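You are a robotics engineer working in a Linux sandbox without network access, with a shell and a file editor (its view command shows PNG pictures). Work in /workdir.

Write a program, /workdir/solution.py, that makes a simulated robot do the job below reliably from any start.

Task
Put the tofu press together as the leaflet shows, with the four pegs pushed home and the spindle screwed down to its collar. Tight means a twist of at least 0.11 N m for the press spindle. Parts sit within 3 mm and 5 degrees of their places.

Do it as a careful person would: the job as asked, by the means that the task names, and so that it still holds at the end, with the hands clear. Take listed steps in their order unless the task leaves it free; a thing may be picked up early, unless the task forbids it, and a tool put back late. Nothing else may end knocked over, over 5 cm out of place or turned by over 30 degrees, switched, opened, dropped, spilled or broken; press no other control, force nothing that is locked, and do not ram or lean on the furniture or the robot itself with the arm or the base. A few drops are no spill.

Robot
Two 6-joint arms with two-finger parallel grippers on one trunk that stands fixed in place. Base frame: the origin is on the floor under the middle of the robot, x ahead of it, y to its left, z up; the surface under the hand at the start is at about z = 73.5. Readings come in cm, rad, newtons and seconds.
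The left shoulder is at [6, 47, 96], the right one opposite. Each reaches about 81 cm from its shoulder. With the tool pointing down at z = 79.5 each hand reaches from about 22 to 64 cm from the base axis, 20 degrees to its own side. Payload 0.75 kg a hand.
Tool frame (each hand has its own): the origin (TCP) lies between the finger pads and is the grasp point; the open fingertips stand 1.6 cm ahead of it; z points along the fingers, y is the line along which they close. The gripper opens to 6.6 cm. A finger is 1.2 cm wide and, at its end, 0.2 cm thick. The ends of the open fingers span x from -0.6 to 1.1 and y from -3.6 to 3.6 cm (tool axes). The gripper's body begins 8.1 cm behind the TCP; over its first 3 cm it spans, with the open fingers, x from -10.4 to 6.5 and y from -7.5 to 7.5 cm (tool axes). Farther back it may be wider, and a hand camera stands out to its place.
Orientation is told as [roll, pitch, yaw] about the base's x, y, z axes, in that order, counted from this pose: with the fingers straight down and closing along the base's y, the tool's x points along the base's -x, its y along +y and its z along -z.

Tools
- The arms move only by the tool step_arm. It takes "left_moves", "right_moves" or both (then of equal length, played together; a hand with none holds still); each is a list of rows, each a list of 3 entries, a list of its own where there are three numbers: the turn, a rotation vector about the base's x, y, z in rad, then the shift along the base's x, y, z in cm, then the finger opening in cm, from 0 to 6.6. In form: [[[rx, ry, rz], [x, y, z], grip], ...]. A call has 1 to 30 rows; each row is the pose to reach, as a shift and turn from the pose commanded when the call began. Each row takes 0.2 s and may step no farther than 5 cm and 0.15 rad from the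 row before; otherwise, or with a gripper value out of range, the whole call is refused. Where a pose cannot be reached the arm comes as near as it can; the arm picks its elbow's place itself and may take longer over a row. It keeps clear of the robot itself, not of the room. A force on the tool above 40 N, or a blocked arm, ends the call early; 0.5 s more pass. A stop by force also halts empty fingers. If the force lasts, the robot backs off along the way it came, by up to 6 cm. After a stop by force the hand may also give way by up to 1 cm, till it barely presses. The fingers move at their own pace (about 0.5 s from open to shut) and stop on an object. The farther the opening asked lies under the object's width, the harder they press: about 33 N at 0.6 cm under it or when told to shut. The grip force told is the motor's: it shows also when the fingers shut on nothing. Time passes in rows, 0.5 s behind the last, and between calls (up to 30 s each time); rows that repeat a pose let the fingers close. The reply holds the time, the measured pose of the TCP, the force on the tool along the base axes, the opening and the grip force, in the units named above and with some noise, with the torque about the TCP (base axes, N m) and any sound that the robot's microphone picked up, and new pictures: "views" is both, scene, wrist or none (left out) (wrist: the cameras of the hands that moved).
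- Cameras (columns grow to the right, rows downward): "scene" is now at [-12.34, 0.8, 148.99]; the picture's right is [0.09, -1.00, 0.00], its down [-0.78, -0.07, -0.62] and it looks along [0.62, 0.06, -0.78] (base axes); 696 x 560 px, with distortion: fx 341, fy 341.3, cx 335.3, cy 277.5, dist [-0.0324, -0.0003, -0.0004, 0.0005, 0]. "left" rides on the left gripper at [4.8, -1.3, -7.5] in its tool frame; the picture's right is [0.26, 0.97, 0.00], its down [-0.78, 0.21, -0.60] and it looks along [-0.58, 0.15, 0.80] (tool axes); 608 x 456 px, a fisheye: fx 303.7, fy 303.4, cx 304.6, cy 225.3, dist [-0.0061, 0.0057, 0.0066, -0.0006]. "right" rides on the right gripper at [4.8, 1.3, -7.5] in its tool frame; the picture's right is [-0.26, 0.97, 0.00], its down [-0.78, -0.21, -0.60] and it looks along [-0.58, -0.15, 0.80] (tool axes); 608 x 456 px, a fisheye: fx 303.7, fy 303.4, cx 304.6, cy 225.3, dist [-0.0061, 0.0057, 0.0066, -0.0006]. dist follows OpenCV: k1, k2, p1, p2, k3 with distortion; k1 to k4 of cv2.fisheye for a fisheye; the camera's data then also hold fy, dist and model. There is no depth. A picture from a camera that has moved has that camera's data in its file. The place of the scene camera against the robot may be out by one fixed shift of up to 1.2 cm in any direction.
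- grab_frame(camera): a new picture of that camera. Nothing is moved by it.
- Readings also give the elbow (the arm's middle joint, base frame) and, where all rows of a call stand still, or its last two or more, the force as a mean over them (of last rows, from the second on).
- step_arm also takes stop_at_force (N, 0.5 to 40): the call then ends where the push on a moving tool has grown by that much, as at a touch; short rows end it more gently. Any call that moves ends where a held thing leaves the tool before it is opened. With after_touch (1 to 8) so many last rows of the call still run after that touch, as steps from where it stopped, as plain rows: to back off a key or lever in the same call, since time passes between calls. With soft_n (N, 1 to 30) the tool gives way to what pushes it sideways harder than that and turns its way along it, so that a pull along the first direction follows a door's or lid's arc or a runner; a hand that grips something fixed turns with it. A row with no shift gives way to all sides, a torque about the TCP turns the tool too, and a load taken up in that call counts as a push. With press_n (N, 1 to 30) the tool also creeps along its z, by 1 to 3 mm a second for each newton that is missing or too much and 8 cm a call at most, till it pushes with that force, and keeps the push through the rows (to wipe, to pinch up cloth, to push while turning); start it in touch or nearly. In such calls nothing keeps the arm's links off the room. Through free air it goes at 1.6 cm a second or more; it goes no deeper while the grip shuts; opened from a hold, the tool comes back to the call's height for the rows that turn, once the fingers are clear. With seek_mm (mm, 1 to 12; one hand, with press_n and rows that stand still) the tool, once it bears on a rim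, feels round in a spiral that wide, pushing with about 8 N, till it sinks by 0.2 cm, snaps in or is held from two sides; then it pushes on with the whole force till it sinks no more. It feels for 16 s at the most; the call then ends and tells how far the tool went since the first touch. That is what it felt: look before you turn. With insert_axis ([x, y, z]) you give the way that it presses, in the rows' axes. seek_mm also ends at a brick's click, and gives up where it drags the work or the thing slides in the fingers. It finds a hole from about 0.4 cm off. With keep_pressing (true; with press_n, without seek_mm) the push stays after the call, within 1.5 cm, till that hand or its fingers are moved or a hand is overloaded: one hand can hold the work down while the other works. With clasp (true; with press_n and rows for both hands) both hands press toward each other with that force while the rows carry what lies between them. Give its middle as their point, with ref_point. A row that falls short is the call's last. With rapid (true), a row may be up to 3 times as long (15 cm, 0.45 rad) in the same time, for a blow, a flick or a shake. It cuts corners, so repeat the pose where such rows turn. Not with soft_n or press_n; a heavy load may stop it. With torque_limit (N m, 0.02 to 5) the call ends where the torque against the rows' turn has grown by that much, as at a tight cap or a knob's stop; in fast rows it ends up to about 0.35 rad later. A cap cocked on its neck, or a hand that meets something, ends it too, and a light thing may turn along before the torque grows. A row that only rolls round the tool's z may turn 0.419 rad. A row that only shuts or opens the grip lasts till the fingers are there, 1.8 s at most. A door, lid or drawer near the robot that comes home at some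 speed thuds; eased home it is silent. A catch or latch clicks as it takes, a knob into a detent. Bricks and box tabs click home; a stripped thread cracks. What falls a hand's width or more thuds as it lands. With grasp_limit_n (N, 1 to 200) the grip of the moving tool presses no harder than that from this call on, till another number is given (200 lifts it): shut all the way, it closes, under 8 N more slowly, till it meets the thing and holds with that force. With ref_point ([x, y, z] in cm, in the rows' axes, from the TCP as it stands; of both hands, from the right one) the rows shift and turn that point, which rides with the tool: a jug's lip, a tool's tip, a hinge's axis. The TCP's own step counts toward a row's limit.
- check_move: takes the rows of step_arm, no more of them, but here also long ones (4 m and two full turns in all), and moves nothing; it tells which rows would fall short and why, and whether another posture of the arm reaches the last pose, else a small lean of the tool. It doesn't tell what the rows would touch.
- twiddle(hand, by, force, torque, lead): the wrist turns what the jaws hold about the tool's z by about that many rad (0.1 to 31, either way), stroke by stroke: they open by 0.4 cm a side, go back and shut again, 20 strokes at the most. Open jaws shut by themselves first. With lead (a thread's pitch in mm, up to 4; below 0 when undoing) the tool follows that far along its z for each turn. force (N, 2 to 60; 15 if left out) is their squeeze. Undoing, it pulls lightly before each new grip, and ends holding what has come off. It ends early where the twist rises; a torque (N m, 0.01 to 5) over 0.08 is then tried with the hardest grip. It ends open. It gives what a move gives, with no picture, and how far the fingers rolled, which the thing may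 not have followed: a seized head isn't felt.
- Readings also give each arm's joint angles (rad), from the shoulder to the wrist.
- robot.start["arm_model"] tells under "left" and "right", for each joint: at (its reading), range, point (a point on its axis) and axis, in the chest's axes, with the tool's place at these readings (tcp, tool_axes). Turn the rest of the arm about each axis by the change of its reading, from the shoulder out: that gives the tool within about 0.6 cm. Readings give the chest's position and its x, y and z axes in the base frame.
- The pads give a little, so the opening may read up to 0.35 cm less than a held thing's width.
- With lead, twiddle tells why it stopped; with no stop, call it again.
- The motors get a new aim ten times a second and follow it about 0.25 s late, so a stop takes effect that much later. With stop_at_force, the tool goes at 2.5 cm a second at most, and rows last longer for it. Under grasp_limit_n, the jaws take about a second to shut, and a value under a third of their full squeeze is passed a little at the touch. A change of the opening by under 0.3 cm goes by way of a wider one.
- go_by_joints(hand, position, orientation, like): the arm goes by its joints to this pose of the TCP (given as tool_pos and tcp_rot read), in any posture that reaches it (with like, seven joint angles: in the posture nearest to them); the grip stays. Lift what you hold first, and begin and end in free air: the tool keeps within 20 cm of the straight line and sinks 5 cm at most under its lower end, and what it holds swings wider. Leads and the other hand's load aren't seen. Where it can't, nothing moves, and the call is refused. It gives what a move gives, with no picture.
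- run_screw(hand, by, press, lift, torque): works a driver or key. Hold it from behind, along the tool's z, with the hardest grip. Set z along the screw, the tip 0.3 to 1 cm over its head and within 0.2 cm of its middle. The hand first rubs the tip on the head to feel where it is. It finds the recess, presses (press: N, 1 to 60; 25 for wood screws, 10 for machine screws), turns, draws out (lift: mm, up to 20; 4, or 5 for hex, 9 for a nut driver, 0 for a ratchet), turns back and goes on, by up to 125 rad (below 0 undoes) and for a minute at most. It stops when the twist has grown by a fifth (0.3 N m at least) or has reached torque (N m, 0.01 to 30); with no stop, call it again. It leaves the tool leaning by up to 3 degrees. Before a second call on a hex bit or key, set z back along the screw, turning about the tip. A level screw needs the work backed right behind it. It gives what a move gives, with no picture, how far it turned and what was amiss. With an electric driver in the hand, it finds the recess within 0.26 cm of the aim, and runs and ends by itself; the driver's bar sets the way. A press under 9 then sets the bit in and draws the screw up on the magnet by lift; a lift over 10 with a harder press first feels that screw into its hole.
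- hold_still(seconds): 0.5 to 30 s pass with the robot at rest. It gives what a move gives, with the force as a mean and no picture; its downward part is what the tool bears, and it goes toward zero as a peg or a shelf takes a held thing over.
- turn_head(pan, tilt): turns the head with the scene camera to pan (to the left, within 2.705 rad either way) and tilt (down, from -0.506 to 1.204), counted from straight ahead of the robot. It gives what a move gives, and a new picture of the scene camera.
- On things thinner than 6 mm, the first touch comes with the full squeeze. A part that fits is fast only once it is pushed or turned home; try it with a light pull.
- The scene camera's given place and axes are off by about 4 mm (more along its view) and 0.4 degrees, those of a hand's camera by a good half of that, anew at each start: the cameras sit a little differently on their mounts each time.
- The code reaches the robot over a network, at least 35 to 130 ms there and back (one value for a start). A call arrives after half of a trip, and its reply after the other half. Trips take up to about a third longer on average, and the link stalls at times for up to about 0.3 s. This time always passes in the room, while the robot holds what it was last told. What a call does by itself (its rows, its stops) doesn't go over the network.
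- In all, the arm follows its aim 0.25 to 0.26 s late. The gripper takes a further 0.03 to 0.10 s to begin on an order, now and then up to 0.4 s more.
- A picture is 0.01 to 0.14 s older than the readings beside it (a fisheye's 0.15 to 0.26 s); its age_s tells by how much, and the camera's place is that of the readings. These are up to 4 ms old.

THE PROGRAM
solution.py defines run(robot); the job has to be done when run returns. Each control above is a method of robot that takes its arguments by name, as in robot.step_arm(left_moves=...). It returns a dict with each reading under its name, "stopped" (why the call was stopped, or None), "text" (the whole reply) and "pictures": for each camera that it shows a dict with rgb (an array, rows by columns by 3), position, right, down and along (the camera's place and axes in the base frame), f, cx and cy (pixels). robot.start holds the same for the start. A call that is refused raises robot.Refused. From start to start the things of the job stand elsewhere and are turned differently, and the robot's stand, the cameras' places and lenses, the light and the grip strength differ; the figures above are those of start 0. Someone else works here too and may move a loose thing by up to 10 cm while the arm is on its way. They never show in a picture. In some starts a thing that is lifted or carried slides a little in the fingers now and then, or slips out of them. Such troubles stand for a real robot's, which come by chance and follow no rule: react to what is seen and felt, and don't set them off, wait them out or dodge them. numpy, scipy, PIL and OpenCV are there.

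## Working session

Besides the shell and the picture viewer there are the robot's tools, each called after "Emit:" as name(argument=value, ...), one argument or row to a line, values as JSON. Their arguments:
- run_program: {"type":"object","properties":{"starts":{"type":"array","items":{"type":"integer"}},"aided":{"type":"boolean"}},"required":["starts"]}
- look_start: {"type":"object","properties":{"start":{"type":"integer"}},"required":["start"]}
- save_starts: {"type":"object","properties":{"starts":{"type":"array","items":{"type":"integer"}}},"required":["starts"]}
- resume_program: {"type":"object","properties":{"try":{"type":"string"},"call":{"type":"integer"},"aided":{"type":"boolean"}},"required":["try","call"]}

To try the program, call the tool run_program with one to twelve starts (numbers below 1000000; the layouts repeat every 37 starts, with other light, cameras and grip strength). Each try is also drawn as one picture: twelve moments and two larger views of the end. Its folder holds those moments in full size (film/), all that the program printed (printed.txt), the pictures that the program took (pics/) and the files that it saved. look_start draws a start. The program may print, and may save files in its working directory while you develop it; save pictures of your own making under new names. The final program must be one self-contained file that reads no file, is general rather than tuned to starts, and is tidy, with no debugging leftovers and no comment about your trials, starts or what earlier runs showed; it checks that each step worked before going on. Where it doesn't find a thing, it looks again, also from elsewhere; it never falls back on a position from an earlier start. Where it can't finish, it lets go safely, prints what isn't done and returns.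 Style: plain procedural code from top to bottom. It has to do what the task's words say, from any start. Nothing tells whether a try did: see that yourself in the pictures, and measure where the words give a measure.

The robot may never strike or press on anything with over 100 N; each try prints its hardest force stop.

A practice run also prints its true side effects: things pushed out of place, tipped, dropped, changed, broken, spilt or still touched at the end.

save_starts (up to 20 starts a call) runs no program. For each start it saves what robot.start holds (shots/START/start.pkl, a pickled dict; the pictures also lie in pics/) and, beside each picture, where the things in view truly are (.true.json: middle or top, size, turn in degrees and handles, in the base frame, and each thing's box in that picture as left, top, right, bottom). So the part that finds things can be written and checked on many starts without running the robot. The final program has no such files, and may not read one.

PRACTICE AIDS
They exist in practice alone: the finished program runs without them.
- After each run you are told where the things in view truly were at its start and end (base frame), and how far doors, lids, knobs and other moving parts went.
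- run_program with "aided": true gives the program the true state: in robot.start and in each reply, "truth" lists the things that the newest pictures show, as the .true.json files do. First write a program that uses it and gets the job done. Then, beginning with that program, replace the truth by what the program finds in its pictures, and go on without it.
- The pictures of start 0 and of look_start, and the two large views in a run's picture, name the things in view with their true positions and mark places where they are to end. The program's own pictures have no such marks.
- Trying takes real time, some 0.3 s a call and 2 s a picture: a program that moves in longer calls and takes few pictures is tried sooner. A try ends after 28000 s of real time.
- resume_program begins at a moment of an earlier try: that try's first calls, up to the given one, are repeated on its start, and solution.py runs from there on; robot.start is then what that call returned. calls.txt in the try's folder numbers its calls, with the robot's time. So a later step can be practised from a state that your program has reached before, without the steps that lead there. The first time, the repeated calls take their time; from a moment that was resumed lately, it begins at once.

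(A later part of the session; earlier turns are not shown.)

Emit:
run_program(
  starts=[226,263,231,237,239,251,252,253,254,255,256,257],
  aided=true,
)

```text
start 226: the program ran to its end; ended at 2354 s after 1570 calls; force stops 0; side effects: none; picture: runs/018_start226/film.png
truly, at the start (base frame, cm): press bed middle [58.0, 2.5, 77.5], turned -90.0 degrees; long mould side middle [56.0, 43.5, 78.0], turned 0.0 degrees; short mould side middle [56.0, 34.5, 78.0], turned 0.0 degrees; drain slat middle [59.3, -27.9, 75.5], turned -16.0 degrees; press upright middle [53.1, -29.9, 83.5], turned -5.0 degrees; long mould side middle [56.0, 39.0, 78.0], turned 0.0 degrees; short mould side middle [56.0, 30.0, 78.0], turned 0.0 degrees; drain slat middle [74.4, -24.7, 75.5], turned 57.0 degrees; press upright middle [70.1, -4.6, 83.5], turned -7.0 degrees; locking peg middle [44.7, -17.5, 76.4], turned -90.0 degrees; locking peg middle [44.7, -22.5, 76.4], turned -90.0 degrees; locking peg middle [44.7, -27.5, 76.4], turned -90.0 degrees; locking peg middle [44.7, -32.5, 76.4], turned -90.0 degrees; press lid middle [43.8, 2.5, 77.3], turned -90.0 degrees; round pressure block middle [61.7, -18.2, 76.7], turned 6.0 degrees; press beam middle [56.0, 23.0, 75.8], turned 0.0 degrees
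truly, at the end (base frame, cm): press bed middle [49.3, 4.2, 77.5], turned -88.0 degrees; long mould side middle [44.2, 4.1, 79.7], turned -87.0 degrees; short mould side middle [49.6, -2.2, 79.7], turned -178.0 degrees; press upright middle [49.7, -7.3, 85.5], turned -88.0 degrees; long mould side middle [54.3, 4.5, 79.7], turned -87.0 degrees; short mould side middle [48.9, 10.9, 79.7], turned 2.0 degrees; press upright middle [48.7, 15.7, 85.5], turned -88.0 degrees; locking peg middle [48.1, 15.7, 78.7], turned 97.0 degrees; locking peg middle [49.0, -7.2, 92.4], turned 77.0 degrees; locking peg middle [48.1, 15.7, 92.4], turned 75.0 degrees; locking peg middle [49.0, -7.3, 78.7], turned 90.0 degrees; press lid middle [49.3, 4.3, 80.9], turned 93.0 degrees; round pressure block middle [49.2, 4.2, 84.5], turned -157.0 degrees; press beam middle [49.2, 4.3, 90.8], turned -88.0 degrees; press spindle middle [49.2, 4.3, 91.0], turned 166.0 degrees

start 263: the program ran to its end; ended at 2401 s after 1593 calls; force stops 0; side effects: none; picture: runs/018_start263/film.png
truly, at the start (base frame, cm): press bed middle [58.0, 2.5, 77.5], turned -90.0 degrees; long mould side middle [56.0, 43.5, 78.0], turned 0.0 degrees; short mould side middle [56.0, 34.5, 78.0], turned 0.0 degrees; drain slat middle [59.3, -27.9, 75.5], turned -16.0 degrees; press upright middle [53.1, -29.9, 83.5], turned -5.0 degrees; long mould side middle [56.0, 39.0, 78.0], turned 0.0 degrees; short mould side middle [56.0, 30.0, 78.0], turned 0.0 degrees; drain slat middle [74.4, -24.7, 75.5], turned 57.0 degrees; press upright middle [70.1, -4.6, 83.5], turned -7.0 degrees; locking peg middle [44.7, -17.5, 76.4], turned -90.0 degrees; locking peg middle [44.7, -22.5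, 76.4], turned -90.0 degrees; locking peg middle [44.7, -27.5, 76.4], turned -90.0 degrees; locking peg middle [44.7, -32.5, 76.4], turned -90.0 degrees; press lid middle [43.8, 2.5, 77.3], turned -90.0 degrees; round pressure block middle [61.7, -18.2, 76.7], turned 6.0 degrees; press beam middle [56.0, 23.0, 75.8], turned 0.0 degrees
truly, at the end (base frame, cm): press bed middle [49.5, 4.0, 77.5], turned -86.0 degrees; long mould side middle [54.5, 4.3, 79.7], turned -86.0 degrees; short mould side middle [50.0, -2.6, 79.7], turned -177.0 degrees; press upright middle [50.2, -7.5, 85.5], turned -86.0 degrees; long mould side middle [44.5, 3.7, 79.7], turned -86.0 degrees; short mould side middle [49.1, 10.5, 79.7], turned 3.0 degrees; press upright middle [48.7, 15.5, 85.5], turned -86.0 degrees; locking peg middle [47.9, 15.4, 78.7], turned 86.0 degrees; locking peg middle [47.9, 15.5, 92.4], turned 78.0 degrees; locking peg middle [49.4, -7.5, 92.4], turned 91.0 degrees; locking peg middle [49.5, -7.5, 78.7], turned -77.0 degrees; press lid middle [49.5, 3.9, 80.9], turned 94.0 degrees; round pressure block middle [49.6, 4.0, 84.5], turned -173.0 degrees; press beam middle [49.4, 4.0, 90.8], turned -86.0 degrees; press spindle middle [49.4, 4.0, 91.0], turned 170.0 degrees; blue parts board middle [66.5, 2.5, 75.0], turned -90.0 degrees
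time.process_time() > 600: raise SystemError('time')
                                                     ^^^^^^^^^^^^^^^^^^^^^^^^^
SystemError: time

start 231: the program ran to its end; ended at 1534 s after 1124 calls; force stops 0; side effects: none; picture: runs/018_start231/film.png
truly, at the start (base frame, cm): press bed middle [48.0, 2.5, 77.5], turned -90.0 degrees; long mould side middle [46.0, 43.5, 78.0], turned 0.0 degrees; short mould side middle [46.0, 34.5, 78.0], turned 0.0 degrees; drain slat middle [50.9, -19.8, 75.5], turned 64.0 degrees; press upright middle [29.3, -9.4, 83.5], turned 123.0 degrees; long mould side middle [46.0, 39.0, 78.0], turned 0.0 degrees; short mould side middle [46.0, 30.0, 78.0], turned 0.0 degrees; drain slat middle [64.5, -14.1, 75.5], turned -12.0 degrees; press upright middle [61.7, -26.3, 83.5], turned -18.0 degrees; locking peg middle [34.7, -17.5, 76.4], turned -90.0 degrees; locking peg middle [34.7, -22.5, 76.4], turned -90.0 degrees; locking peg middle [34.7, -27.5, 76.4], turned -90.0 degrees; locking peg middle [34.7, -32.5, 76.4], turned -90.0 degrees; press lid middle [33.8, 2.5, 77.3], turned -90.0 degrees; round pressure block middle [34.1, -38.2, 76.7], turned 171.0 degrees; press beam middle [46.0, 23.0, 75.8], turned 0.0 degrees
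truly, at the end (base frame, cm): press bed middle [48.1, 2.5, 77.5], turned -90.0 degrees; long mould side middle [53.1, 2.5, 79.7], turned 89.0 degrees; short mould side middle [48.1, 9.1, 79.7], turned 179.0 degrees; press upright middle [48.1, 14.0, 85.5], turned 90.0 degrees; long mould side middle [43.0, 2.6, 79.7], turned -91.0 degrees; short mould side middle [48.0, -4.0, 79.7], turned -1.0 degrees; press upright middle [48.1, -9.0, 85.5], turned 90.0 degrees; locking peg middle [47.4, -8.9, 78.6], turned 90.0 degrees; locking peg middle [47.4, 14.0, 78.7], turned 82.0 degrees; locking peg middle [47.3, -8.9, 92.4], turned 72.0 degrees; locking peg middle [47.4, 14.0, 92.4], turned 76.0 degrees; press lid middle [48.1, 2.6, 80.9], turned -91.0 degrees; round pressure block middle [48.0, 2.5, 84.5], turned -4.0 degrees; press beam middle [48.0, 2.6, 90.8], turned 90.0 degrees; press spindle middle [48.0, 2.6, 91.0], turned 152.0 degrees

start 237: the program ran to its end; ended at 1582 s after 1189 calls; force stops 0; side effects: none; picture: runs/018_start237/film.png
truly, at the start (base frame, cm): press bed middle [48.0, 2.5, 77.5], turned -90.0 degrees; long mould side middle [46.0, 43.5, 78.0], turned 0.0 degrees; short mould side middle [46.0, 34.5, 78.0], turned 0.0 degrees; drain slat middle [66.7, -26.5, 75.5], turned 73.0 degrees; press upright middle [61.7, -3.2, 83.5], turned -70.0 degrees; long mould side middle [46.0, 39.0, 78.0], turned 0.0 degrees; short mould side middle [46.0, 30.0, 78.0], turned 0.0 degrees; drain slat middle [45.0, -16.6, 75.5], turned 109.0 degrees; press upright middle [49.8, -28.0, 83.5], turned 50.0 degrees; locking peg middle [34.7, -17.5, 76.4], turned -90.0 degrees; locking peg middle [34.7, -22.5, 76.4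], turned -90.0 degrees; locking peg middle [34.7, -27.5, 76.4], turned -90.0 degrees; locking peg middle [34.7, -32.5, 76.4], turned -90.0 degrees; press lid middle [33.8, 2.5, 77.3], turned -90.0 degrees; round pressure block middle [61.8, -14.4, 76.7], turned 17.0 degrees; press beam middle [42.3, 23.5, 75.8], turned -12.0 degrees
truly, at the end (base frame, cm): press bed middle [48.1, 2.5, 77.5], turned -90.0 degrees; long mould side middle [53.2, 2.4, 79.7], turned 90.0 degrees; short mould side middle [48.2, 9.0, 79.7], turned 180.0 degrees; press upright middle [48.1, 14.0, 85.5], turned -90.0 degrees; long mould side middle [43.1, 2.4, 79.7], turned -90.0 degrees; short mould side middle [48.1, -4.2, 79.7], turned 0.0 degrees; press upright middle [48.0, -9.1, 85.5], turned 90.0 degrees; locking peg middle [47.3, -9.0, 78.7], turned 90.0 degrees; locking peg middle [47.3, -9.0, 92.4], turned 74.0 degrees; locking peg middle [47.5, 14.0, 92.4], turned -75.0 degrees; locking peg middle [47.5, 13.9, 78.6], turned 89.0 degrees; press lid middle [48.1, 2.5, 80.9], turned -90.0 degrees; round pressure block middle [48.1, 2.4, 84.5], turned 62.0 degrees; press beam middle [48.1, 2.4, 90.8], turned -90.0 degrees; press spindle middle [48.1, 2.4, 91.0], turned 58.0 degrees

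start 239: the program ran to its end; ended at 1270 s after 1031 calls; force stops 0; side effects: none; picture: runs/018_start239/film.png
truly, at the start (base frame, cm): press bed middle [48.0, 2.5, 77.5], turned -90.0 degrees; long mould side middle [46.0, 43.5, 78.0], turned 0.0 degrees; short mould side middle [46.0, 34.5, 78.0], turned 0.0 degrees; drain slat middle [64.1, -23.3, 75.5], turned 170.0 degrees; press upright middle [63.5, -5.3, 83.5], turned 36.0 degrees; long mould side middle [46.0, 39.0, 78.0], turned 0.0 degrees; short mould side middle [46.0, 30.0, 78.0], turned 0.0 degrees; drain slat middle [46.2, -22.3, 75.5], turned 23.0 degrees; press upright middle [59.9, -30.7, 83.5], turned 52.0 degrees; locking peg middle [34.7, -17.5, 76.4], turned -90.0 degrees; locking peg middle [34.7, -22.5, 76.4], turned -90.0 degrees; locking peg middle [34.7, -27.5, 76.4], turned -90.0 degrees; locking peg middle [34.7, -32.5, 76.4], turned -90.0 degrees; press lid middle [33.8, 2.5, 77.3], turned -90.0 degrees; round pressure block middle [55.9, -39.0, 76.7], turned -17.0 degrees; press beam middle [46.0, 23.0, 75.8], turned 0.0 degrees
truly, at the end (base frame, cm): press bed middle [69.5, 23.9, 77.5], turned -53.0 degrees; long mould side middle [46.0, 43.6, 78.0], turned 0.0 degrees; short mould side middle [45.4, 34.6, 78.0], turned 1.0 degrees; drain slat middle [64.1, -23.1, 75.5], turned 170.0 degrees; press upright middle [34.5, 24.5, 83.5], turned 150.0 degrees; long mould side middle [46.0, 39.1, 78.0], turned 0.0 degrees; short mould side middle [43.9, 30.3, 78.0], turned 9.0 degrees; drain slat middle [46.2, -22.2, 75.5], turned 23.0 degrees; press upright middle [62.6, 33.1, 85.5], turned 127.0 degrees; locking peg middle [34.7, -17.3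, 76.4], turned -92.0 degrees; locking peg middle [34.7, -22.3, 76.4], turned -92.0 degrees; locking peg middle [34.7, -27.3, 76.4], turned -92.0 degrees; locking peg middle [34.7, -32.3, 76.4], turned -92.0 degrees; press lid middle [33.7, 2.7, 77.3], turned -91.0 degrees; round pressure block middle [55.9, -38.9, 76.7], turned -17.0 degrees; press beam middle [49.7, 23.7, 75.8], turned 65.0 degrees
Not done: left upright, right upright, lower left peg, lower right peg, left slat, right slat, far long side, near long side, left short side, right short side, lid, block, beam, upper left peg, upper right peg, spindle, screwing the spindle down

start 251: the program ran to its end; ended at 1746 s after 1248 calls; force stops 0; side effects: none; picture: runs/018_start251/film.png
truly, at the start (base frame, cm): press bed middle [51.0, -0.6, 77.5], turned -74.0 degrees; long mould side middle [46.0, 43.5, 78.0], turned 0.0 degrees; short mould side middle [46.0, 34.5, 78.0], turned 0.0 degrees; drain slat middle [31.3, -11.2, 75.5], turned -57.0 degrees; press upright middle [46.8, -31.1, 83.5], turned -179.0 degrees; long mould side middle [46.0, 39.0, 78.0], turned 0.0 degrees; short mould side middle [46.0, 30.0, 78.0], turned 0.0 degrees; drain slat middle [35.7, -39.5, 75.5], turned 100.0 degrees; press upright middle [48.2, -37.0, 83.5], turned -89.0 degrees; locking peg middle [34.7, -17.5, 76.4], turned -90.0 degrees; locking peg middle [34.7, -22.5, 76.4], turned -90.0 degrees; locking peg middle [34.7, -27.5, 76.4], turned -90.0 degrees; locking peg middle [34.7, -32.5, 76.4], turned -90.0 degrees; press lid middle [33.8, 2.5, 77.3], turned -90.0 degrees; round pressure block middle [62.9, -23.7, 76.7], turned 42.0 degrees; press beam middle [46.0, 23.0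, 75.8], turned 0.0 degrees
truly, at the end (base frame, cm): press bed middle [51.5, -0.6, 77.5], turned -72.0 degrees; long mould side middle [56.3, 0.9, 79.7], turned 107.0 degrees; short mould side middle [49.6, 5.6, 79.7], turned -162.0 degrees; press upright middle [48.0, 10.4, 85.5], turned -72.0 degrees; long mould side middle [46.7, -2.1, 79.7], turned 107.0 degrees; short mould side middle [53.5, -6.8, 79.7], turned 18.0 degrees; press upright middle [54.9, -11.5, 85.5], turned 108.0 degrees; locking peg middle [54.2, -11.7, 78.7], turned 105.0 degrees; locking peg middle [54.3, -11.8, 92.4], turned -73.0 degrees; locking peg middle [47.4, 10.2, 92.4], turned 92.0 degrees; locking peg middle [47.3, 10.2, 78.7], turned 98.0 degrees; press lid middle [51.5, -0.4, 80.9], turned -72.0 degrees; round pressure block middle [51.5, -0.5, 84.5], turned 92.0 degrees; press beam middle [51.5, -0.5, 90.8], turned 107.0 degrees; press spindle middle [51.5, -0.5, 91.0], turned -72.0 degrees

start 252: the program ran to its end; ended at 880 s after 495 calls; force stops 0; side effects: none; picture: runs/018_start252/film.png
truly, at the start (base frame, cm): press bed middle [48.0, 2.5, 77.5], turned -90.0 degrees; long mould side middle [46.0, 43.5, 78.0], turned 0.0 degrees; short mould side middle [46.0, 34.5, 78.0], turned 0.0 degrees; drain slat middle [33.9, -10.1, 75.5], turned 96.0 degrees; press upright middle [65.4, -36.9, 83.5], turned 33.0 degrees; long mould side middle [46.0, 39.0, 78.0], turned 0.0 degrees; short mould side middle [46.0, 30.0, 78.0], turned 0.0 degrees; drain slat middle [62.2, -4.6, 75.5], turned 71.0 degrees; press upright middle [55.4, -42.0, 83.5], turned 10.0 degrees; locking peg middle [34.7, -17.5, 76.4], turned -90.0 degrees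; locking peg middle [34.7, -22.5, 76.4], turned -90.0 degrees; locking peg middle [34.7, -27.5, 76.4], turned -90.0 degrees; locking peg middle [34.7, -32.5, 76.4], turned -90.0 degrees; press lid middle [32.8, 5.8, 77.3], turned 96.0 degrees; round pressure block middle [38.6, -40.7, 76.7], turned -12.0 degrees; press beam middle [46.0, 23.0, 75.8], turned 0.0 degrees
truly, at the end (base frame, cm): press bed middle [48.1, 2.5, 77.5], turned -90.0 degrees; long mould side middle [46.0, 43.5, 78.0], turned 0.0 degrees; short mould side middle [46.0, 34.5, 78.0], turned 0.0 degrees; drain slat middle [48.2, 5.5, 77.5], turned -90.0 degrees; press upright middle [48.1, -9.0, 85.5], turned 90.0 degrees; long mould side middle [46.0, 39.0, 78.0], turned 0.0 degrees; short mould side middle [46.0, 30.0, 78.0], turned 0.0 degrees; drain slat middle [62.0, -3.2, 75.5], turned 74.0 degrees; press upright middle [48.2, 14.0, 85.5], turned -91.0 degrees; locking peg middle [47.5, 14.0, 78.6], turned 89.0 degrees; locking peg middle [34.7, -22.4, 76.4], turned -92.0 degrees; locking peg middle [47.4, -9.1, 78.7], turned 92.0 degrees; locking peg middle [34.7, -32.4, 76.4], turned -92.0 degrees; press lid middle [32.8, 5.8, 77.3], turned 96.0 degrees; round pressure block middle [38.6, -40.7, 76.7], turned -12.0 degrees; press beam middle [46.0, 23.0, 75.8], turned 0.0 degrees
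Not done: right slat, far long side, near long side, left short side, right short side, lid, block, beam, upper left peg, upper right peg, spindle, screwing the spindle down

start 253: the program ran to its end; ended at 1667 s after 1143 calls; force stops 0; side effects: none; picture: runs/018_start253/film.png
truly, at the start (base frame, cm): press bed middle [48.0, 2.5, 77.5], turned -90.0 degrees; long mould side middle [46.0, 43.5, 78.0], turned 0.0 degrees; short mould side middle [46.0, 34.5, 78.0], turned 0.0 degrees; drain slat middle [45.0, -17.2, 75.5], turned -44.0 degrees; press upright middle [44.8, -31.2, 83.5], turned 86.0 degrees; long mould side middle [46.0, 39.0, 78.0], turned 0.0 degrees; short mould side middle [46.0, 30.0, 78.0], turned 0.0 degrees; drain slat middle [32.2, -10.7, 75.5], turned -167.0 degrees; press upright middle [62.7, -9.7, 83.5], turned 31.0 degrees; locking peg middle [34.7, -17.5, 76.4], turned -90.0 degrees; locking peg middle [34.7, -22.5, 76.4], turned -90.0 degrees; locking peg middle [34.7, -27.5, 76.4], turned -90.0 degrees; locking peg middle [34.7, -32.5, 76.4], turned -90.0 degrees; press lid middle [33.8, 2.5, 77.3], turned -90.0 degrees; round pressure block middle [63.4, -29.8, 76.7], turned -130.0 degrees; press beam middle [46.0, 23.0, 75.8], turned 0.0 degrees
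truly, at the end (base frame, cm): press bed middle [48.1, 2.5, 77.5], turned -90.0 degrees; long mould side middle [53.2, 2.5, 79.7], turned 90.0 degrees; short mould side middle [48.2, 9.1, 79.7], turned 180.0 degrees; press upright middle [48.2, 14.0, 85.5], turned 90.0 degrees; long mould side middle [43.1, 2.6, 79.7], turned -90.0 degrees; short mould side middle [48.2, -4.0, 79.7], turned 180.0 degrees; press upright middle [48.0, -9.0, 85.5], turned 90.0 degrees; locking peg middle [47.4, -9.0, 78.7], turned 91.0 degrees; locking peg middle [47.6, 14.0, 92.4], turned -75.0 degrees; locking peg middle [47.4, -9.0, 92.4], turned 73.0 degrees; locking peg middle [47.6, 13.9, 78.6], turned 90.0 degrees; press lid middle [48.1, 2.5, 80.9], turned -90.0 degrees; round pressure block middle [48.2, 2.5, 84.5], turned -3.0 degrees; press beam middle [48.1, 2.5, 90.8], turned 90.0 degrees; press spindle middle [48.1, 2.5, 91.0], turned -162.0 degrees

start 254: the program ran to its end; ended at 1668 s after 1216 calls; force stops 0; side effects: none; picture: runs/018_start254/film.png
truly, at the start (base frame, cm): press bed middle [48.0, 2.5, 77.5], turned -90.0 degrees; long mould side middle [46.0, 43.5, 78.0], turned 0.0 degrees; short mould side middle [46.0, 34.5, 78.0], turned 0.0 degrees; drain slat middle [67.1, -32.9, 75.5], turned 146.0 degrees; press upright middle [50.0, -31.8, 83.5], turned -12.0 degrees; long mould side middle [46.0, 39.0, 78.0], turned 0.0 degrees; short mould side middle [46.0, 30.0, 78.0], turned 0.0 degrees; drain slat middle [45.0, -26.5, 75.5], turned -90.0 degrees; press upright middle [50.6, -41.2, 83.5], turned 155.0 degrees; locking peg middle [34.7, -17.5, 76.4], turned -90.0 degrees; locking peg middle [34.7, -22.5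, 76.4], turned -90.0 degrees; locking peg middle [34.7, -27.5, 76.4], turned -90.0 degrees; locking peg middle [34.7, -32.5, 76.4], turned -90.0 degrees; press lid middle [32.8, 6.5, 77.3], turned -179.0 degrees; round pressure block middle [47.5, -17.4, 76.7], turned -116.0 degrees; press beam middle [46.0, 23.0, 75.8], turned 0.0 degrees
truly, at the end (base frame, cm): press bed middle [48.0, 2.5, 77.5], turned -90.0 degrees; long mould side middle [53.1, 2.5, 79.7], turned 90.0 degrees; short mould side middle [48.1, 9.0, 79.7], turned 180.0 degrees; press upright middle [48.1, -9.0, 85.5], turned -90.0 degrees; long mould side middle [43.0, 2.5, 79.7], turned -90.0 degrees; short mould side middle [48.0, -4.1, 79.7], turned 0.0 degrees; press upright middle [48.0, 14.0, 85.5], turned -90.0 degrees; locking peg middle [47.4, 14.0, 78.7], turned 94.0 degrees; locking peg middle [47.4, -9.0, 78.6], turned 91.0 degrees; locking peg middle [47.4, 13.9, 92.4], turned 74.0 degrees; locking peg middle [47.3, -9.0, 92.4], turned 86.0 degrees; press lid middle [48.1, 2.6, 80.9], turned 90.0 degrees; round pressure block middle [48.1, 2.5, 84.5], turned -128.0 degrees; press beam middle [48.1, 2.5, 90.8], turned 90.0 degrees; press spindle middle [48.1, 2.5, 91.0], turned -133.0 degrees

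start 255: the program ran to its end; ended at 1890 s after 1348 calls; force stops 0; side effects: none; picture: runs/018_start255/film.png
truly, at the start (base frame, cm): press bed middle [48.0, 2.5, 77.5], turned -90.0 degrees; long mould side middle [46.0, 43.5, 78.0], turned 0.0 degrees; short mould side middle [46.0, 34.5, 78.0], turned 0.0 degrees; drain slat middle [47.3, -23.8, 75.5], turned 103.0 degrees; press upright middle [51.4, -31.9, 83.5], turned -135.0 degrees; long mould side middle [46.0, 39.0, 78.0], turned 0.0 degrees; short mould side middle [46.0, 30.0, 78.0], turned 0.0 degrees; drain slat middle [66.6, -26.6, 75.5], turned 139.0 degrees; press upright middle [35.5, -1.0, 83.5], turned -127.0 degrees; locking peg middle [34.7, -17.5, 76.4], turned -90.0 degrees; locking peg middle [34.7, -22.5, 76.4], turned -90.0 degrees; locking peg middle [34.7, -27.5, 76.4], turned -90.0 degrees; locking peg middle [34.7, -32.5, 76.4], turned -90.0 degrees; press lid middle [64.4, -5.8, 77.3], turned 20.0 degrees; round pressure block middle [33.5, -7.4, 76.7], turned -22.0 degrees; press beam middle [46.0, 23.0, 75.8], turned 0.0 degrees
truly, at the end (base frame, cm): press bed middle [48.5, 2.7, 77.5], turned -92.0 degrees; long mould side middle [43.4, 2.8, 79.7], turned -92.0 degrees; short mould side middle [48.7, 9.2, 79.7], turned 178.0 degrees; press upright middle [48.1, -8.8, 85.5], turned -92.0 degrees; long mould side middle [53.5, 2.5, 79.7], turned 88.0 degrees; short mould side middle [48.2, -3.9, 79.7], turned 178.0 degrees; press upright middle [48.9, 14.1, 85.5], turned -92.0 degrees; locking peg middle [48.2, 14.1, 78.7], turned -90.0 degrees; locking peg middle [47.4, -8.9, 92.4], turned 86.0 degrees; locking peg middle [47.4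, -8.8, 78.6], turned 87.0 degrees; locking peg middle [48.2, 14.1, 92.4], turned 91.0 degrees; press lid middle [48.5, 2.5, 80.9], turned 88.0 degrees; round pressure block middle [48.5, 2.6, 84.5], turned -37.0 degrees; press beam middle [48.5, 2.6, 90.8], turned 88.0 degrees; press spindle middle [48.5, 2.6, 91.0], turned 89.0 degrees

start 256: the program ran to its end; ended at 1613 s after 1201 calls; force stops 0; side effects: none; picture: runs/018_start256/film.png
truly, at the start (base frame, cm): press bed middle [48.0, 2.5, 77.5], turned -90.0 degrees; long mould side middle [46.0, 43.5, 78.0], turned 0.0 degrees; short mould side middle [46.0, 34.5, 78.0], turned 0.0 degrees; drain slat middle [67.0, -22.0, 75.5], turned -168.0 degrees; press upright middle [48.2, -24.3, 83.5], turned 156.0 degrees; long mould side middle [46.0, 39.0, 78.0], turned 0.0 degrees; short mould side middle [46.0, 30.0, 78.0], turned 0.0 degrees; drain slat middle [48.1, -18.2, 75.5], turned -78.0 degrees; press upright middle [63.2, -13.0, 83.5], turned 176.0 degrees; locking peg middle [34.7, -17.5, 76.4], turned -90.0 degrees; locking peg middle [34.7, -22.5, 76.4], turned -90.0 degrees; locking peg middle [34.7, -27.5, 76.4], turned -90.0 degrees; locking peg middle [34.7, -32.5, 76.4], turned -90.0 degrees; press lid middle [32.7, -1.7, 77.3], turned 86.0 degrees; round pressure block middle [54.6, -33.7, 76.7], turned -163.0 degrees; press beam middle [46.0, 23.0, 75.8], turned 0.0 degrees
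truly, at the end (base frame, cm): press bed middle [48.1, 2.5, 77.5], turned -90.0 degrees; long mould side middle [53.2, 2.4, 79.7], turned 90.0 degrees; short mould side middle [48.1, 9.0, 79.7], turned 179.0 degrees; press upright middle [48.1, 13.9, 85.5], turned -90.0 degrees; long mould side middle [43.0, 2.5, 79.7], turned -90.0 degrees; short mould side middle [48.1, -4.1, 79.7], turned 180.0 degrees; press upright middle [48.1, -9.1, 85.5], turned -90.0 degrees; locking peg middle [47.4, 13.9, 78.7], turned -81.0 degrees; locking peg middle [47.5, 13.9, 92.4], turned -86.0 degrees; locking peg middle [47.3, -9.1, 78.7], turned 88.0 degrees; locking peg middle [47.4, -9.1, 92.4], turned 88.0 degrees; press lid middle [48.2, 2.4, 80.9], turned 90.0 degrees; round pressure block middle [48.2, 2.4, 84.5], turned -60.0 degrees; press beam middle [48.1, 2.5, 90.8], turned 90.0 degrees; press spindle middle [48.1, 2.5, 91.0], turned 58.0 degrees

start 257: the program ran to its end; ended at 1566 s after 1092 calls; force stops 0; side effects: none; picture: runs/018_start257/film.png
truly, at the start (base frame, cm): press bed middle [47.7, 3.8, 77.5], turned -90.0 degrees; long mould side middle [45.8, 44.8, 78.0], turned 0.0 degrees; short mould side middle [45.8, 35.8, 78.0], turned 0.0 degrees; drain slat middle [67.0, -36.3, 75.5], turned -141.0 degrees; press upright middle [54.5, -33.6, 83.5], turned 162.0 degrees; long mould side middle [45.8, 40.3, 78.0], turned 0.0 degrees; short mould side middle [45.8, 31.3, 78.0], turned 0.0 degrees; drain slat middle [47.1, -17.4, 75.5], turned 142.0 degrees; press upright middle [32.5, -36.0, 83.5], turned 37.0 degrees; locking peg middle [34.4, -16.2, 76.4], turned -90.0 degrees; locking peg middle [34.4, -21.2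, 76.4], turned -90.0 degrees; locking peg middle [34.4, -26.2, 76.4], turned -90.0 degrees; locking peg middle [34.4, -31.2, 76.4], turned -90.0 degrees; press lid middle [33.4, -8.0, 77.3], turned 89.0 degrees; round pressure block middle [44.9, -38.6, 76.7], turned 139.0 degrees; press beam middle [45.7, 24.3, 75.8], turned 0.0 degrees
truly, at the end (base frame, cm): press bed middle [47.8, 3.8, 77.5], turned -90.0 degrees; long mould side middle [52.9, 3.7, 79.7], turned 90.0 degrees; short mould side middle [47.8, 10.3, 79.7], turned 180.0 degrees; press upright middle [47.8, 15.3, 85.5], turned -90.0 degrees; long mould side middle [42.7, 3.8, 79.7], turned -90.0 degrees; short mould side middle [47.8, -2.8, 79.7], turned 179.0 degrees; press upright middle [47.8, -7.7, 85.5], turned -90.0 degrees; locking peg middle [47.0, -7.7, 78.7], turned -82.0 degrees; locking peg middle [47.1, -7.7, 92.4], turned 75.0 degrees; locking peg middle [47.2, 15.3, 92.4], turned 86.0 degrees; locking peg middle [47.2, 15.3, 78.6], turned 90.0 degrees; press lid middle [47.8, 3.8, 80.9], turned 90.0 degrees; round pressure block middle [47.8, 3.9, 84.5], turned -52.0 degrees; press beam middle [47.8, 3.8, 90.8], turned 90.0 degrees; press spindle middle [47.8, 3.8, 91.0], turned -56.0 degrees
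```

View /workdir/runs/018_start239/film.png

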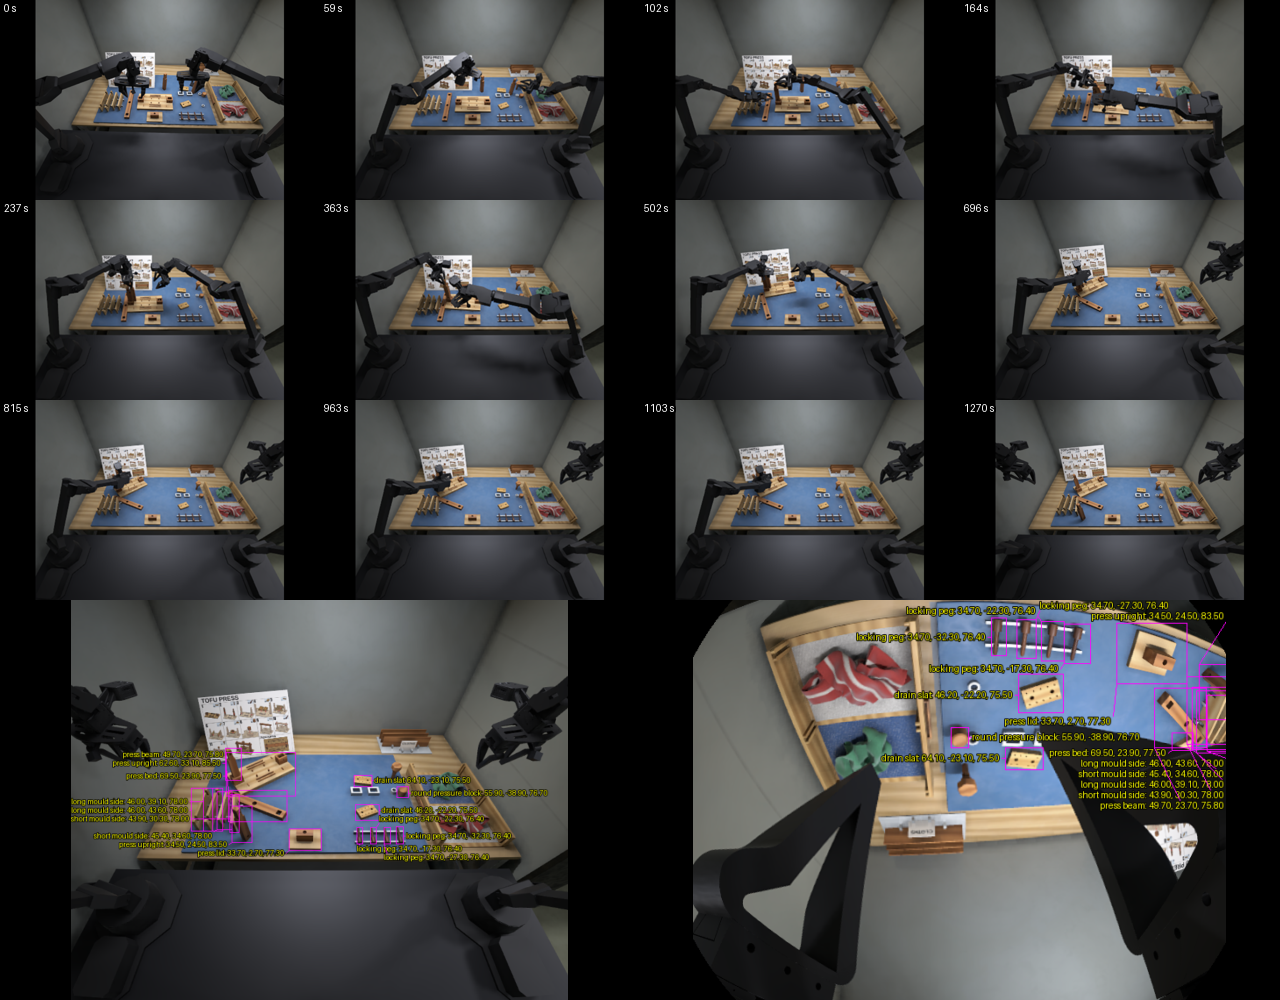

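```bash
cd /workdir/dev; python sm.py 018_start239 018_start252 | cut -c1-900;  W=250 ./lg 018_start239 25 90
```

```text
== 018_start239

25 t41 fit left upright: Gr80=3.61 .....2.5 ....1.2 S2.91 P2.02  ! upright has slipped out of th Gr40 Gl57=5.95 .....44.8 ..44.8 ....26.0 S3.22 ~r2.85 ...0.8 ....0.5 S3.56 ~r3.52 ....9.2 ....32.5 ....44.9 S3.55 ~r3.64  ! left arm cannot reach=3.98 =7.57 .....10.0 ....12.4 ....14.6 S3.27 ~r4.04 ....20.8 ....20.5 .19.9  ! left arm cannot reach=5.76  Gr97 Gl16=5.95 .....33.8 ....34.6 ....33.5 S3.90 ~r3.88 .....2.9 ....3.1 ....2.2 S3.67 ~r3.64 .....1.4 ....3.8 ....0.1 S3.65 ~r3.67 .....1.4 ....1.6 ....2.8 S3.63 ~r3.64  ! it does not go in=4.42 =4.86 .....1.7 ....2.1 ...2.3 S3.62 ~r3.66 .....2.8 ....0.9 S3.61 ~r3.64 .....1.5 ....1.9 ....1.7 S3.59 ~r3.60 .....2.9 ....0.9 S3.62 ~r3.62  ! it does not go in=5.42 =5.72 ....1.0 ...0.2 S3.65 ~r3.67 .....1.0 ...0.3 S3.63 ~r3.64 ..0.5 S3.61 ~r3.64 ...0.3 S3.60 ~r3.60  ! it does not go in=5.77 .....2.3 ....2.2 ...0.5 S3.65 ~r3.65 ...0.8 .0.8 S3.63 ~r3.
1018 t1249 wit withdrawing: ! left upright, right upright, lowe END 0 wall 4851 cpu 226
== 018_start252

25 t41 fet slat 1: SLIDslat SLIDslat SLIDslat
109 t210 fit left upright: Gr59 Gl57=6.25 .....1.2 ....1.4 S2.89 P1.76 P0.23 P0.08 =0.10 
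177 t289 fit right upright: Gr30=5.97 .....0.8 ....0.6 ....0.1 S3.00 P2.20 P0.68 P0.07 =0.06 
236 t352 fit lower left peg: Gr0 Gl40=7.38 ....0.5 ...1.3 S4.22 P3.22 P2.23 P1.10 P0.02 P0.03 =0.04 
313 t454 fit lower right peg: Gr0 Gl41=7.29 .....0.4 S4.09 P3.08 P2.05 P1.12 P0.04 P0.02 =0.06 
383 t552 fit left slat: Gr50 Gl49=3.60 .....2.2 ...0.8 S0.60 P0.05 =0.04 
442 t640 fit right slat: ! slat is out of reach ! slat is out of reach ! slat is out of reach ! slat is out of reach ! slat is out of reach ! slat is out of reach ! slat is out of reach Gr20 ! slat is out of reach
493 t868 wit withdrawing: ! right slat, far long side, near l END 5 wall 1973 cpu 299
 25 41.4 LOOK l 0.2s bed:314/0.76 bed [-8.55 0.02 89.98] 
 25 41.4 SURVEY 10.1s {'mat': [56.7,2.7,74.8,1.0],'bed': [48.1,2.7,74.7,1.0],'beam': [46.2,23.3,74.7,1.0],'long side 1': [46.2,43.8,75.0,1.0],'long side 2': [46.2,39.3,75.0,1.0],'short side 1': [46.2,34.8,75.1,1.0],'short side 2': [46.1,30.3,75.1,1.0
 25 41.4 JOB fetch_early beam
 25 41.4 JOB fetch_early lid
 25 41.4 JOB fetch_early upright 1
 25 41.4 JOB fetch_early upright 2
 25 41.4 JOB fetch_early slat 1
 25 41.4 JOB fetch_early slat 2
 25 41.4 JOB fetch_early spindle
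 25 41.4 JOB fetch_early block
 25 41.4 JOB fit_part left upright
 26 58.7 reach_for.travel r n29 e[-0.12 0.12 -0.28] F[2.0,0.0,4.3] w4.99
 28 59.5 LOOK r 0.1s upright 1:51/0.77 upright 2:83/0.80 bed [-8.55 0.01 89.97] 
 29 61.0 reach_for.settle r n4 e[-0.09 0.1 -0.08] F[-8.3,-0.9,4.0] w4.99
 30 61.9 reach_for.glide r n2 e[-0.09 -0.14 0.06] F[-9.4,-0.3,3.6] w4.99
 32 62.7 LOOK r 0.1s upright 1:46/0.78 upright 2:88/0.81 bed [-8.55 0.01 89.97] 
 33 64.0 reach_for.glide r n3 e[0.05 -0.09 -0.03] F[-8.6,-1.0,3.7] w4.99
 34 65.2 GRIP right upright 1 w 1.93 2.0 at [0.54 -0. 15.4] z [-0.98 0. -0.17] tilt 80 off [-0.02 0. -0.06 -0. 0. -0.]
 35 66.5 get_clear.glide r n4 e[-0.05 -0.1 -0.27] F[9.4,-0.7,-7.2] w1.93
 36 73.2 travel.travel l n30 e[-0.1 0.08 0.13] F[5.2,-3.0,6.7] w6.6
 37 77.3 fit_part.travel r n17 e[-0.04 -0.02 0.12] F[-14.3,-15.2,1.3] mis[0.03 0.06 6.32][0.4 -0. -0.2]
 38 82.8 watch.travel l n23 e[0.05 -0.05 -0.14] F[2.9,0.5,4.2] mis[-0.02 0.1 6.31][0.5 -0. -0.3]
 41 83.7 REGAIN upright 1 True
 41 83.7 LOOK lr 4.4s bed:247/0.77 upright 1:108/0.77 bed [-8.55 0.01 90.05] mis[-0.51 0.54 3.61][1.2 -1.9 0.2]
 42 89.8 line_up.settle r n4 e[0.25 0.11 -0.33] F[2.7,1.3,2.6] mis[-0.04 0.24 4.32][-0. -0.2 -0.2]
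 43 91.4 line_up.settle r n4 e[-0.18 0.21 -0.09] F[2.0,1.2,3.6] mis[-0.16 -0.18 4.06][0. -0.1 0.1]
 44 93.0 line_up.settle r n4 e[0.09 -0.06 -0.04] F[1.8,1.5,3.3] mis[0.1 0.1 4.11][0. -0.1 -0.1]
 45 94.5 line_up.settle r n4 e[0.01 -0.18 0.09] F[1.9,0.9,2.9] mis[0.24 -0.02 4.24][-0.1 -0.2 0.2]
 46 96.1 line_up.settle r n4 e[-0.08 0.12 0.01] F[1.4,1.2,3.9] mis[-0.16 -0.16 4.16][-0.2 0.1 0.]
 49 96.8 LOOK lr 0.2s bed:255/0.77 upright 1:105/0.74 bed [-8.54 0. 90.06] mis[-0.19 -0.17 4.2][-0.3 0.3 0.1]
 50 98.7 line_up.settle r n4 e[-0.34 0.03 -0.2] F[2.9,2.2,1.5] mis[0.01 -0.36 3.94][-0.1 -0.1 -0.2]
 51 100.1 line_up.settle r n4 e[0.17 -0.07 0.14] F[2.0,1.4,3.1] mis[0.01 0.2 4.3][0.1 0.2 -0.]
 52 101.6 line_up.settle r n4 e[-0.04 0.01 0.07] F[2.1,2.5,3.8] mis[-0.01 -0.11 4.22][-0.2 0. 0.1]
 53 103.2 line_up.settle r n4 e[-0.06 -0.03 -0.1] F[3.0,1.1,3.0] mis[0.03 -0.09 4.05][-0.1 0. 0.2]
 56 103.9 LOOK lr 0.1s bed:255/0.77 upright 1:106/0.75 bed [-8.54 -0. 90.07] mis[0.01 -0.12 4.05][-0.1 0.1 0.2]
 57 104.9 place.start_in r n1 e[0.03 -0.12 -0.1] F[2.4,2.0,3.2] mis[0.14 0.09 2.95][0.3 0.1 -0.5]
 60 105.7 LOOK lr 0.2s bed:255/0.77 upright 1:96/0.79 bed [-8.53 -0.01 90.09] mis[0.1 0.04 2.91][0.2 0.2 -0.4]
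 61 106.9 push_home.glide r n2 e[-0.03 -0.07 0.11] F[-12.7,-12.6,2.8] mis[0.07 0.09 2.01][0.4 0. 0.1]
 64 107.7 LOOK lr 0.2s bed:253/0.78 upright 1:94/0.76 bed [-8.53 -0.01 90.06] mis[0.05 0.08 2.02][0.4 0. 0.]
 65 109.5 TEXT stopped in row 3 (right hand): the held thing left the tool; the commanded pose is now the measured one
 65 109.5 PRINT left upright: the upright has slipped out of the right hand
 69 110.3 REGAIN upright 2 False
 69 110.3 LOOK slr 8.8s bed:377/0.74 upright 2:36/0.32 bed [-8.53 -0.01 90.06] 
 70 124.3 reach_for.travel r n17 e[0.14 0.02 -0.35] F[-12.0,-10.0,0.6] w4.99
 72 125.1 LOOK r 0.1s bed:11/0.88 upright 2:55/0.78 bed [-8.54 -0.01 90.08] 
 73 126.5 reach_for.settle r n4 e[-0.04 -0.05 0.07] F[-14.4,-9.5,0.5] w4.99
 74 127.5 reach_for.glide r n2 e[0.1 0.02 0.02] F[-14.7,-12.6,2.7] w4.99
 76 128.2 LOOK r 0.1s upright 2:79/0.77 bed [-8.54 -0.01 90.08] 
 77 129.3 reach_for.glide r n2 e[0.12 -0.12 0.04] F[-17.7,-13.5,1.2] w4.99
 78 130.5 GRIP right upright 2 w 1.93 2.0 at [0.16 -0. 9.15] z [-0.64 0. -0.77] tilt 40 off [0.13 0. 0. -0. 0. 0.]
 79 131.5 get_clear.glide r n2 e[-0.03 -0.02 -0.18] F[0.7,1.1,-6.9] w1.93
 80 135.2 hand_over.travel r n14 e[-0.15 0.01 -0.29] F[4.5,18.3,-3.7] w1.93
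 81 138.4 reach_for.travel l n13 e[0.48 -0.21 1.08] F[-0.3,1.6,-6.3] w2.69
 84 139.2 REGAIN upright 2 True
 84 139.2 LOOK lr 0.8s bed:182/0.70 upright 2:182/0.72 bed [-8.54 -0.01 90.12] 
 85 141.5 reach_for.settle l n4 e[0.12 -0.11 -0.] F[2.1,-0.3,4.2] w2.69
 86 142.4 reach_for.glide l n2 e[0.04 -0.04 0.03] F[2.0,-0.9,3.6] w2.69
 89 143.2 LOOK lr 0.2s bed:206/0.71 upright 2:179/0.70 bed [-8.54 -0.01 90.15] 
 90 144.4 reach_for.glide l n2 e[0.12 0. 0.04] F[1.9,-0.4,2.8] w2.69
```

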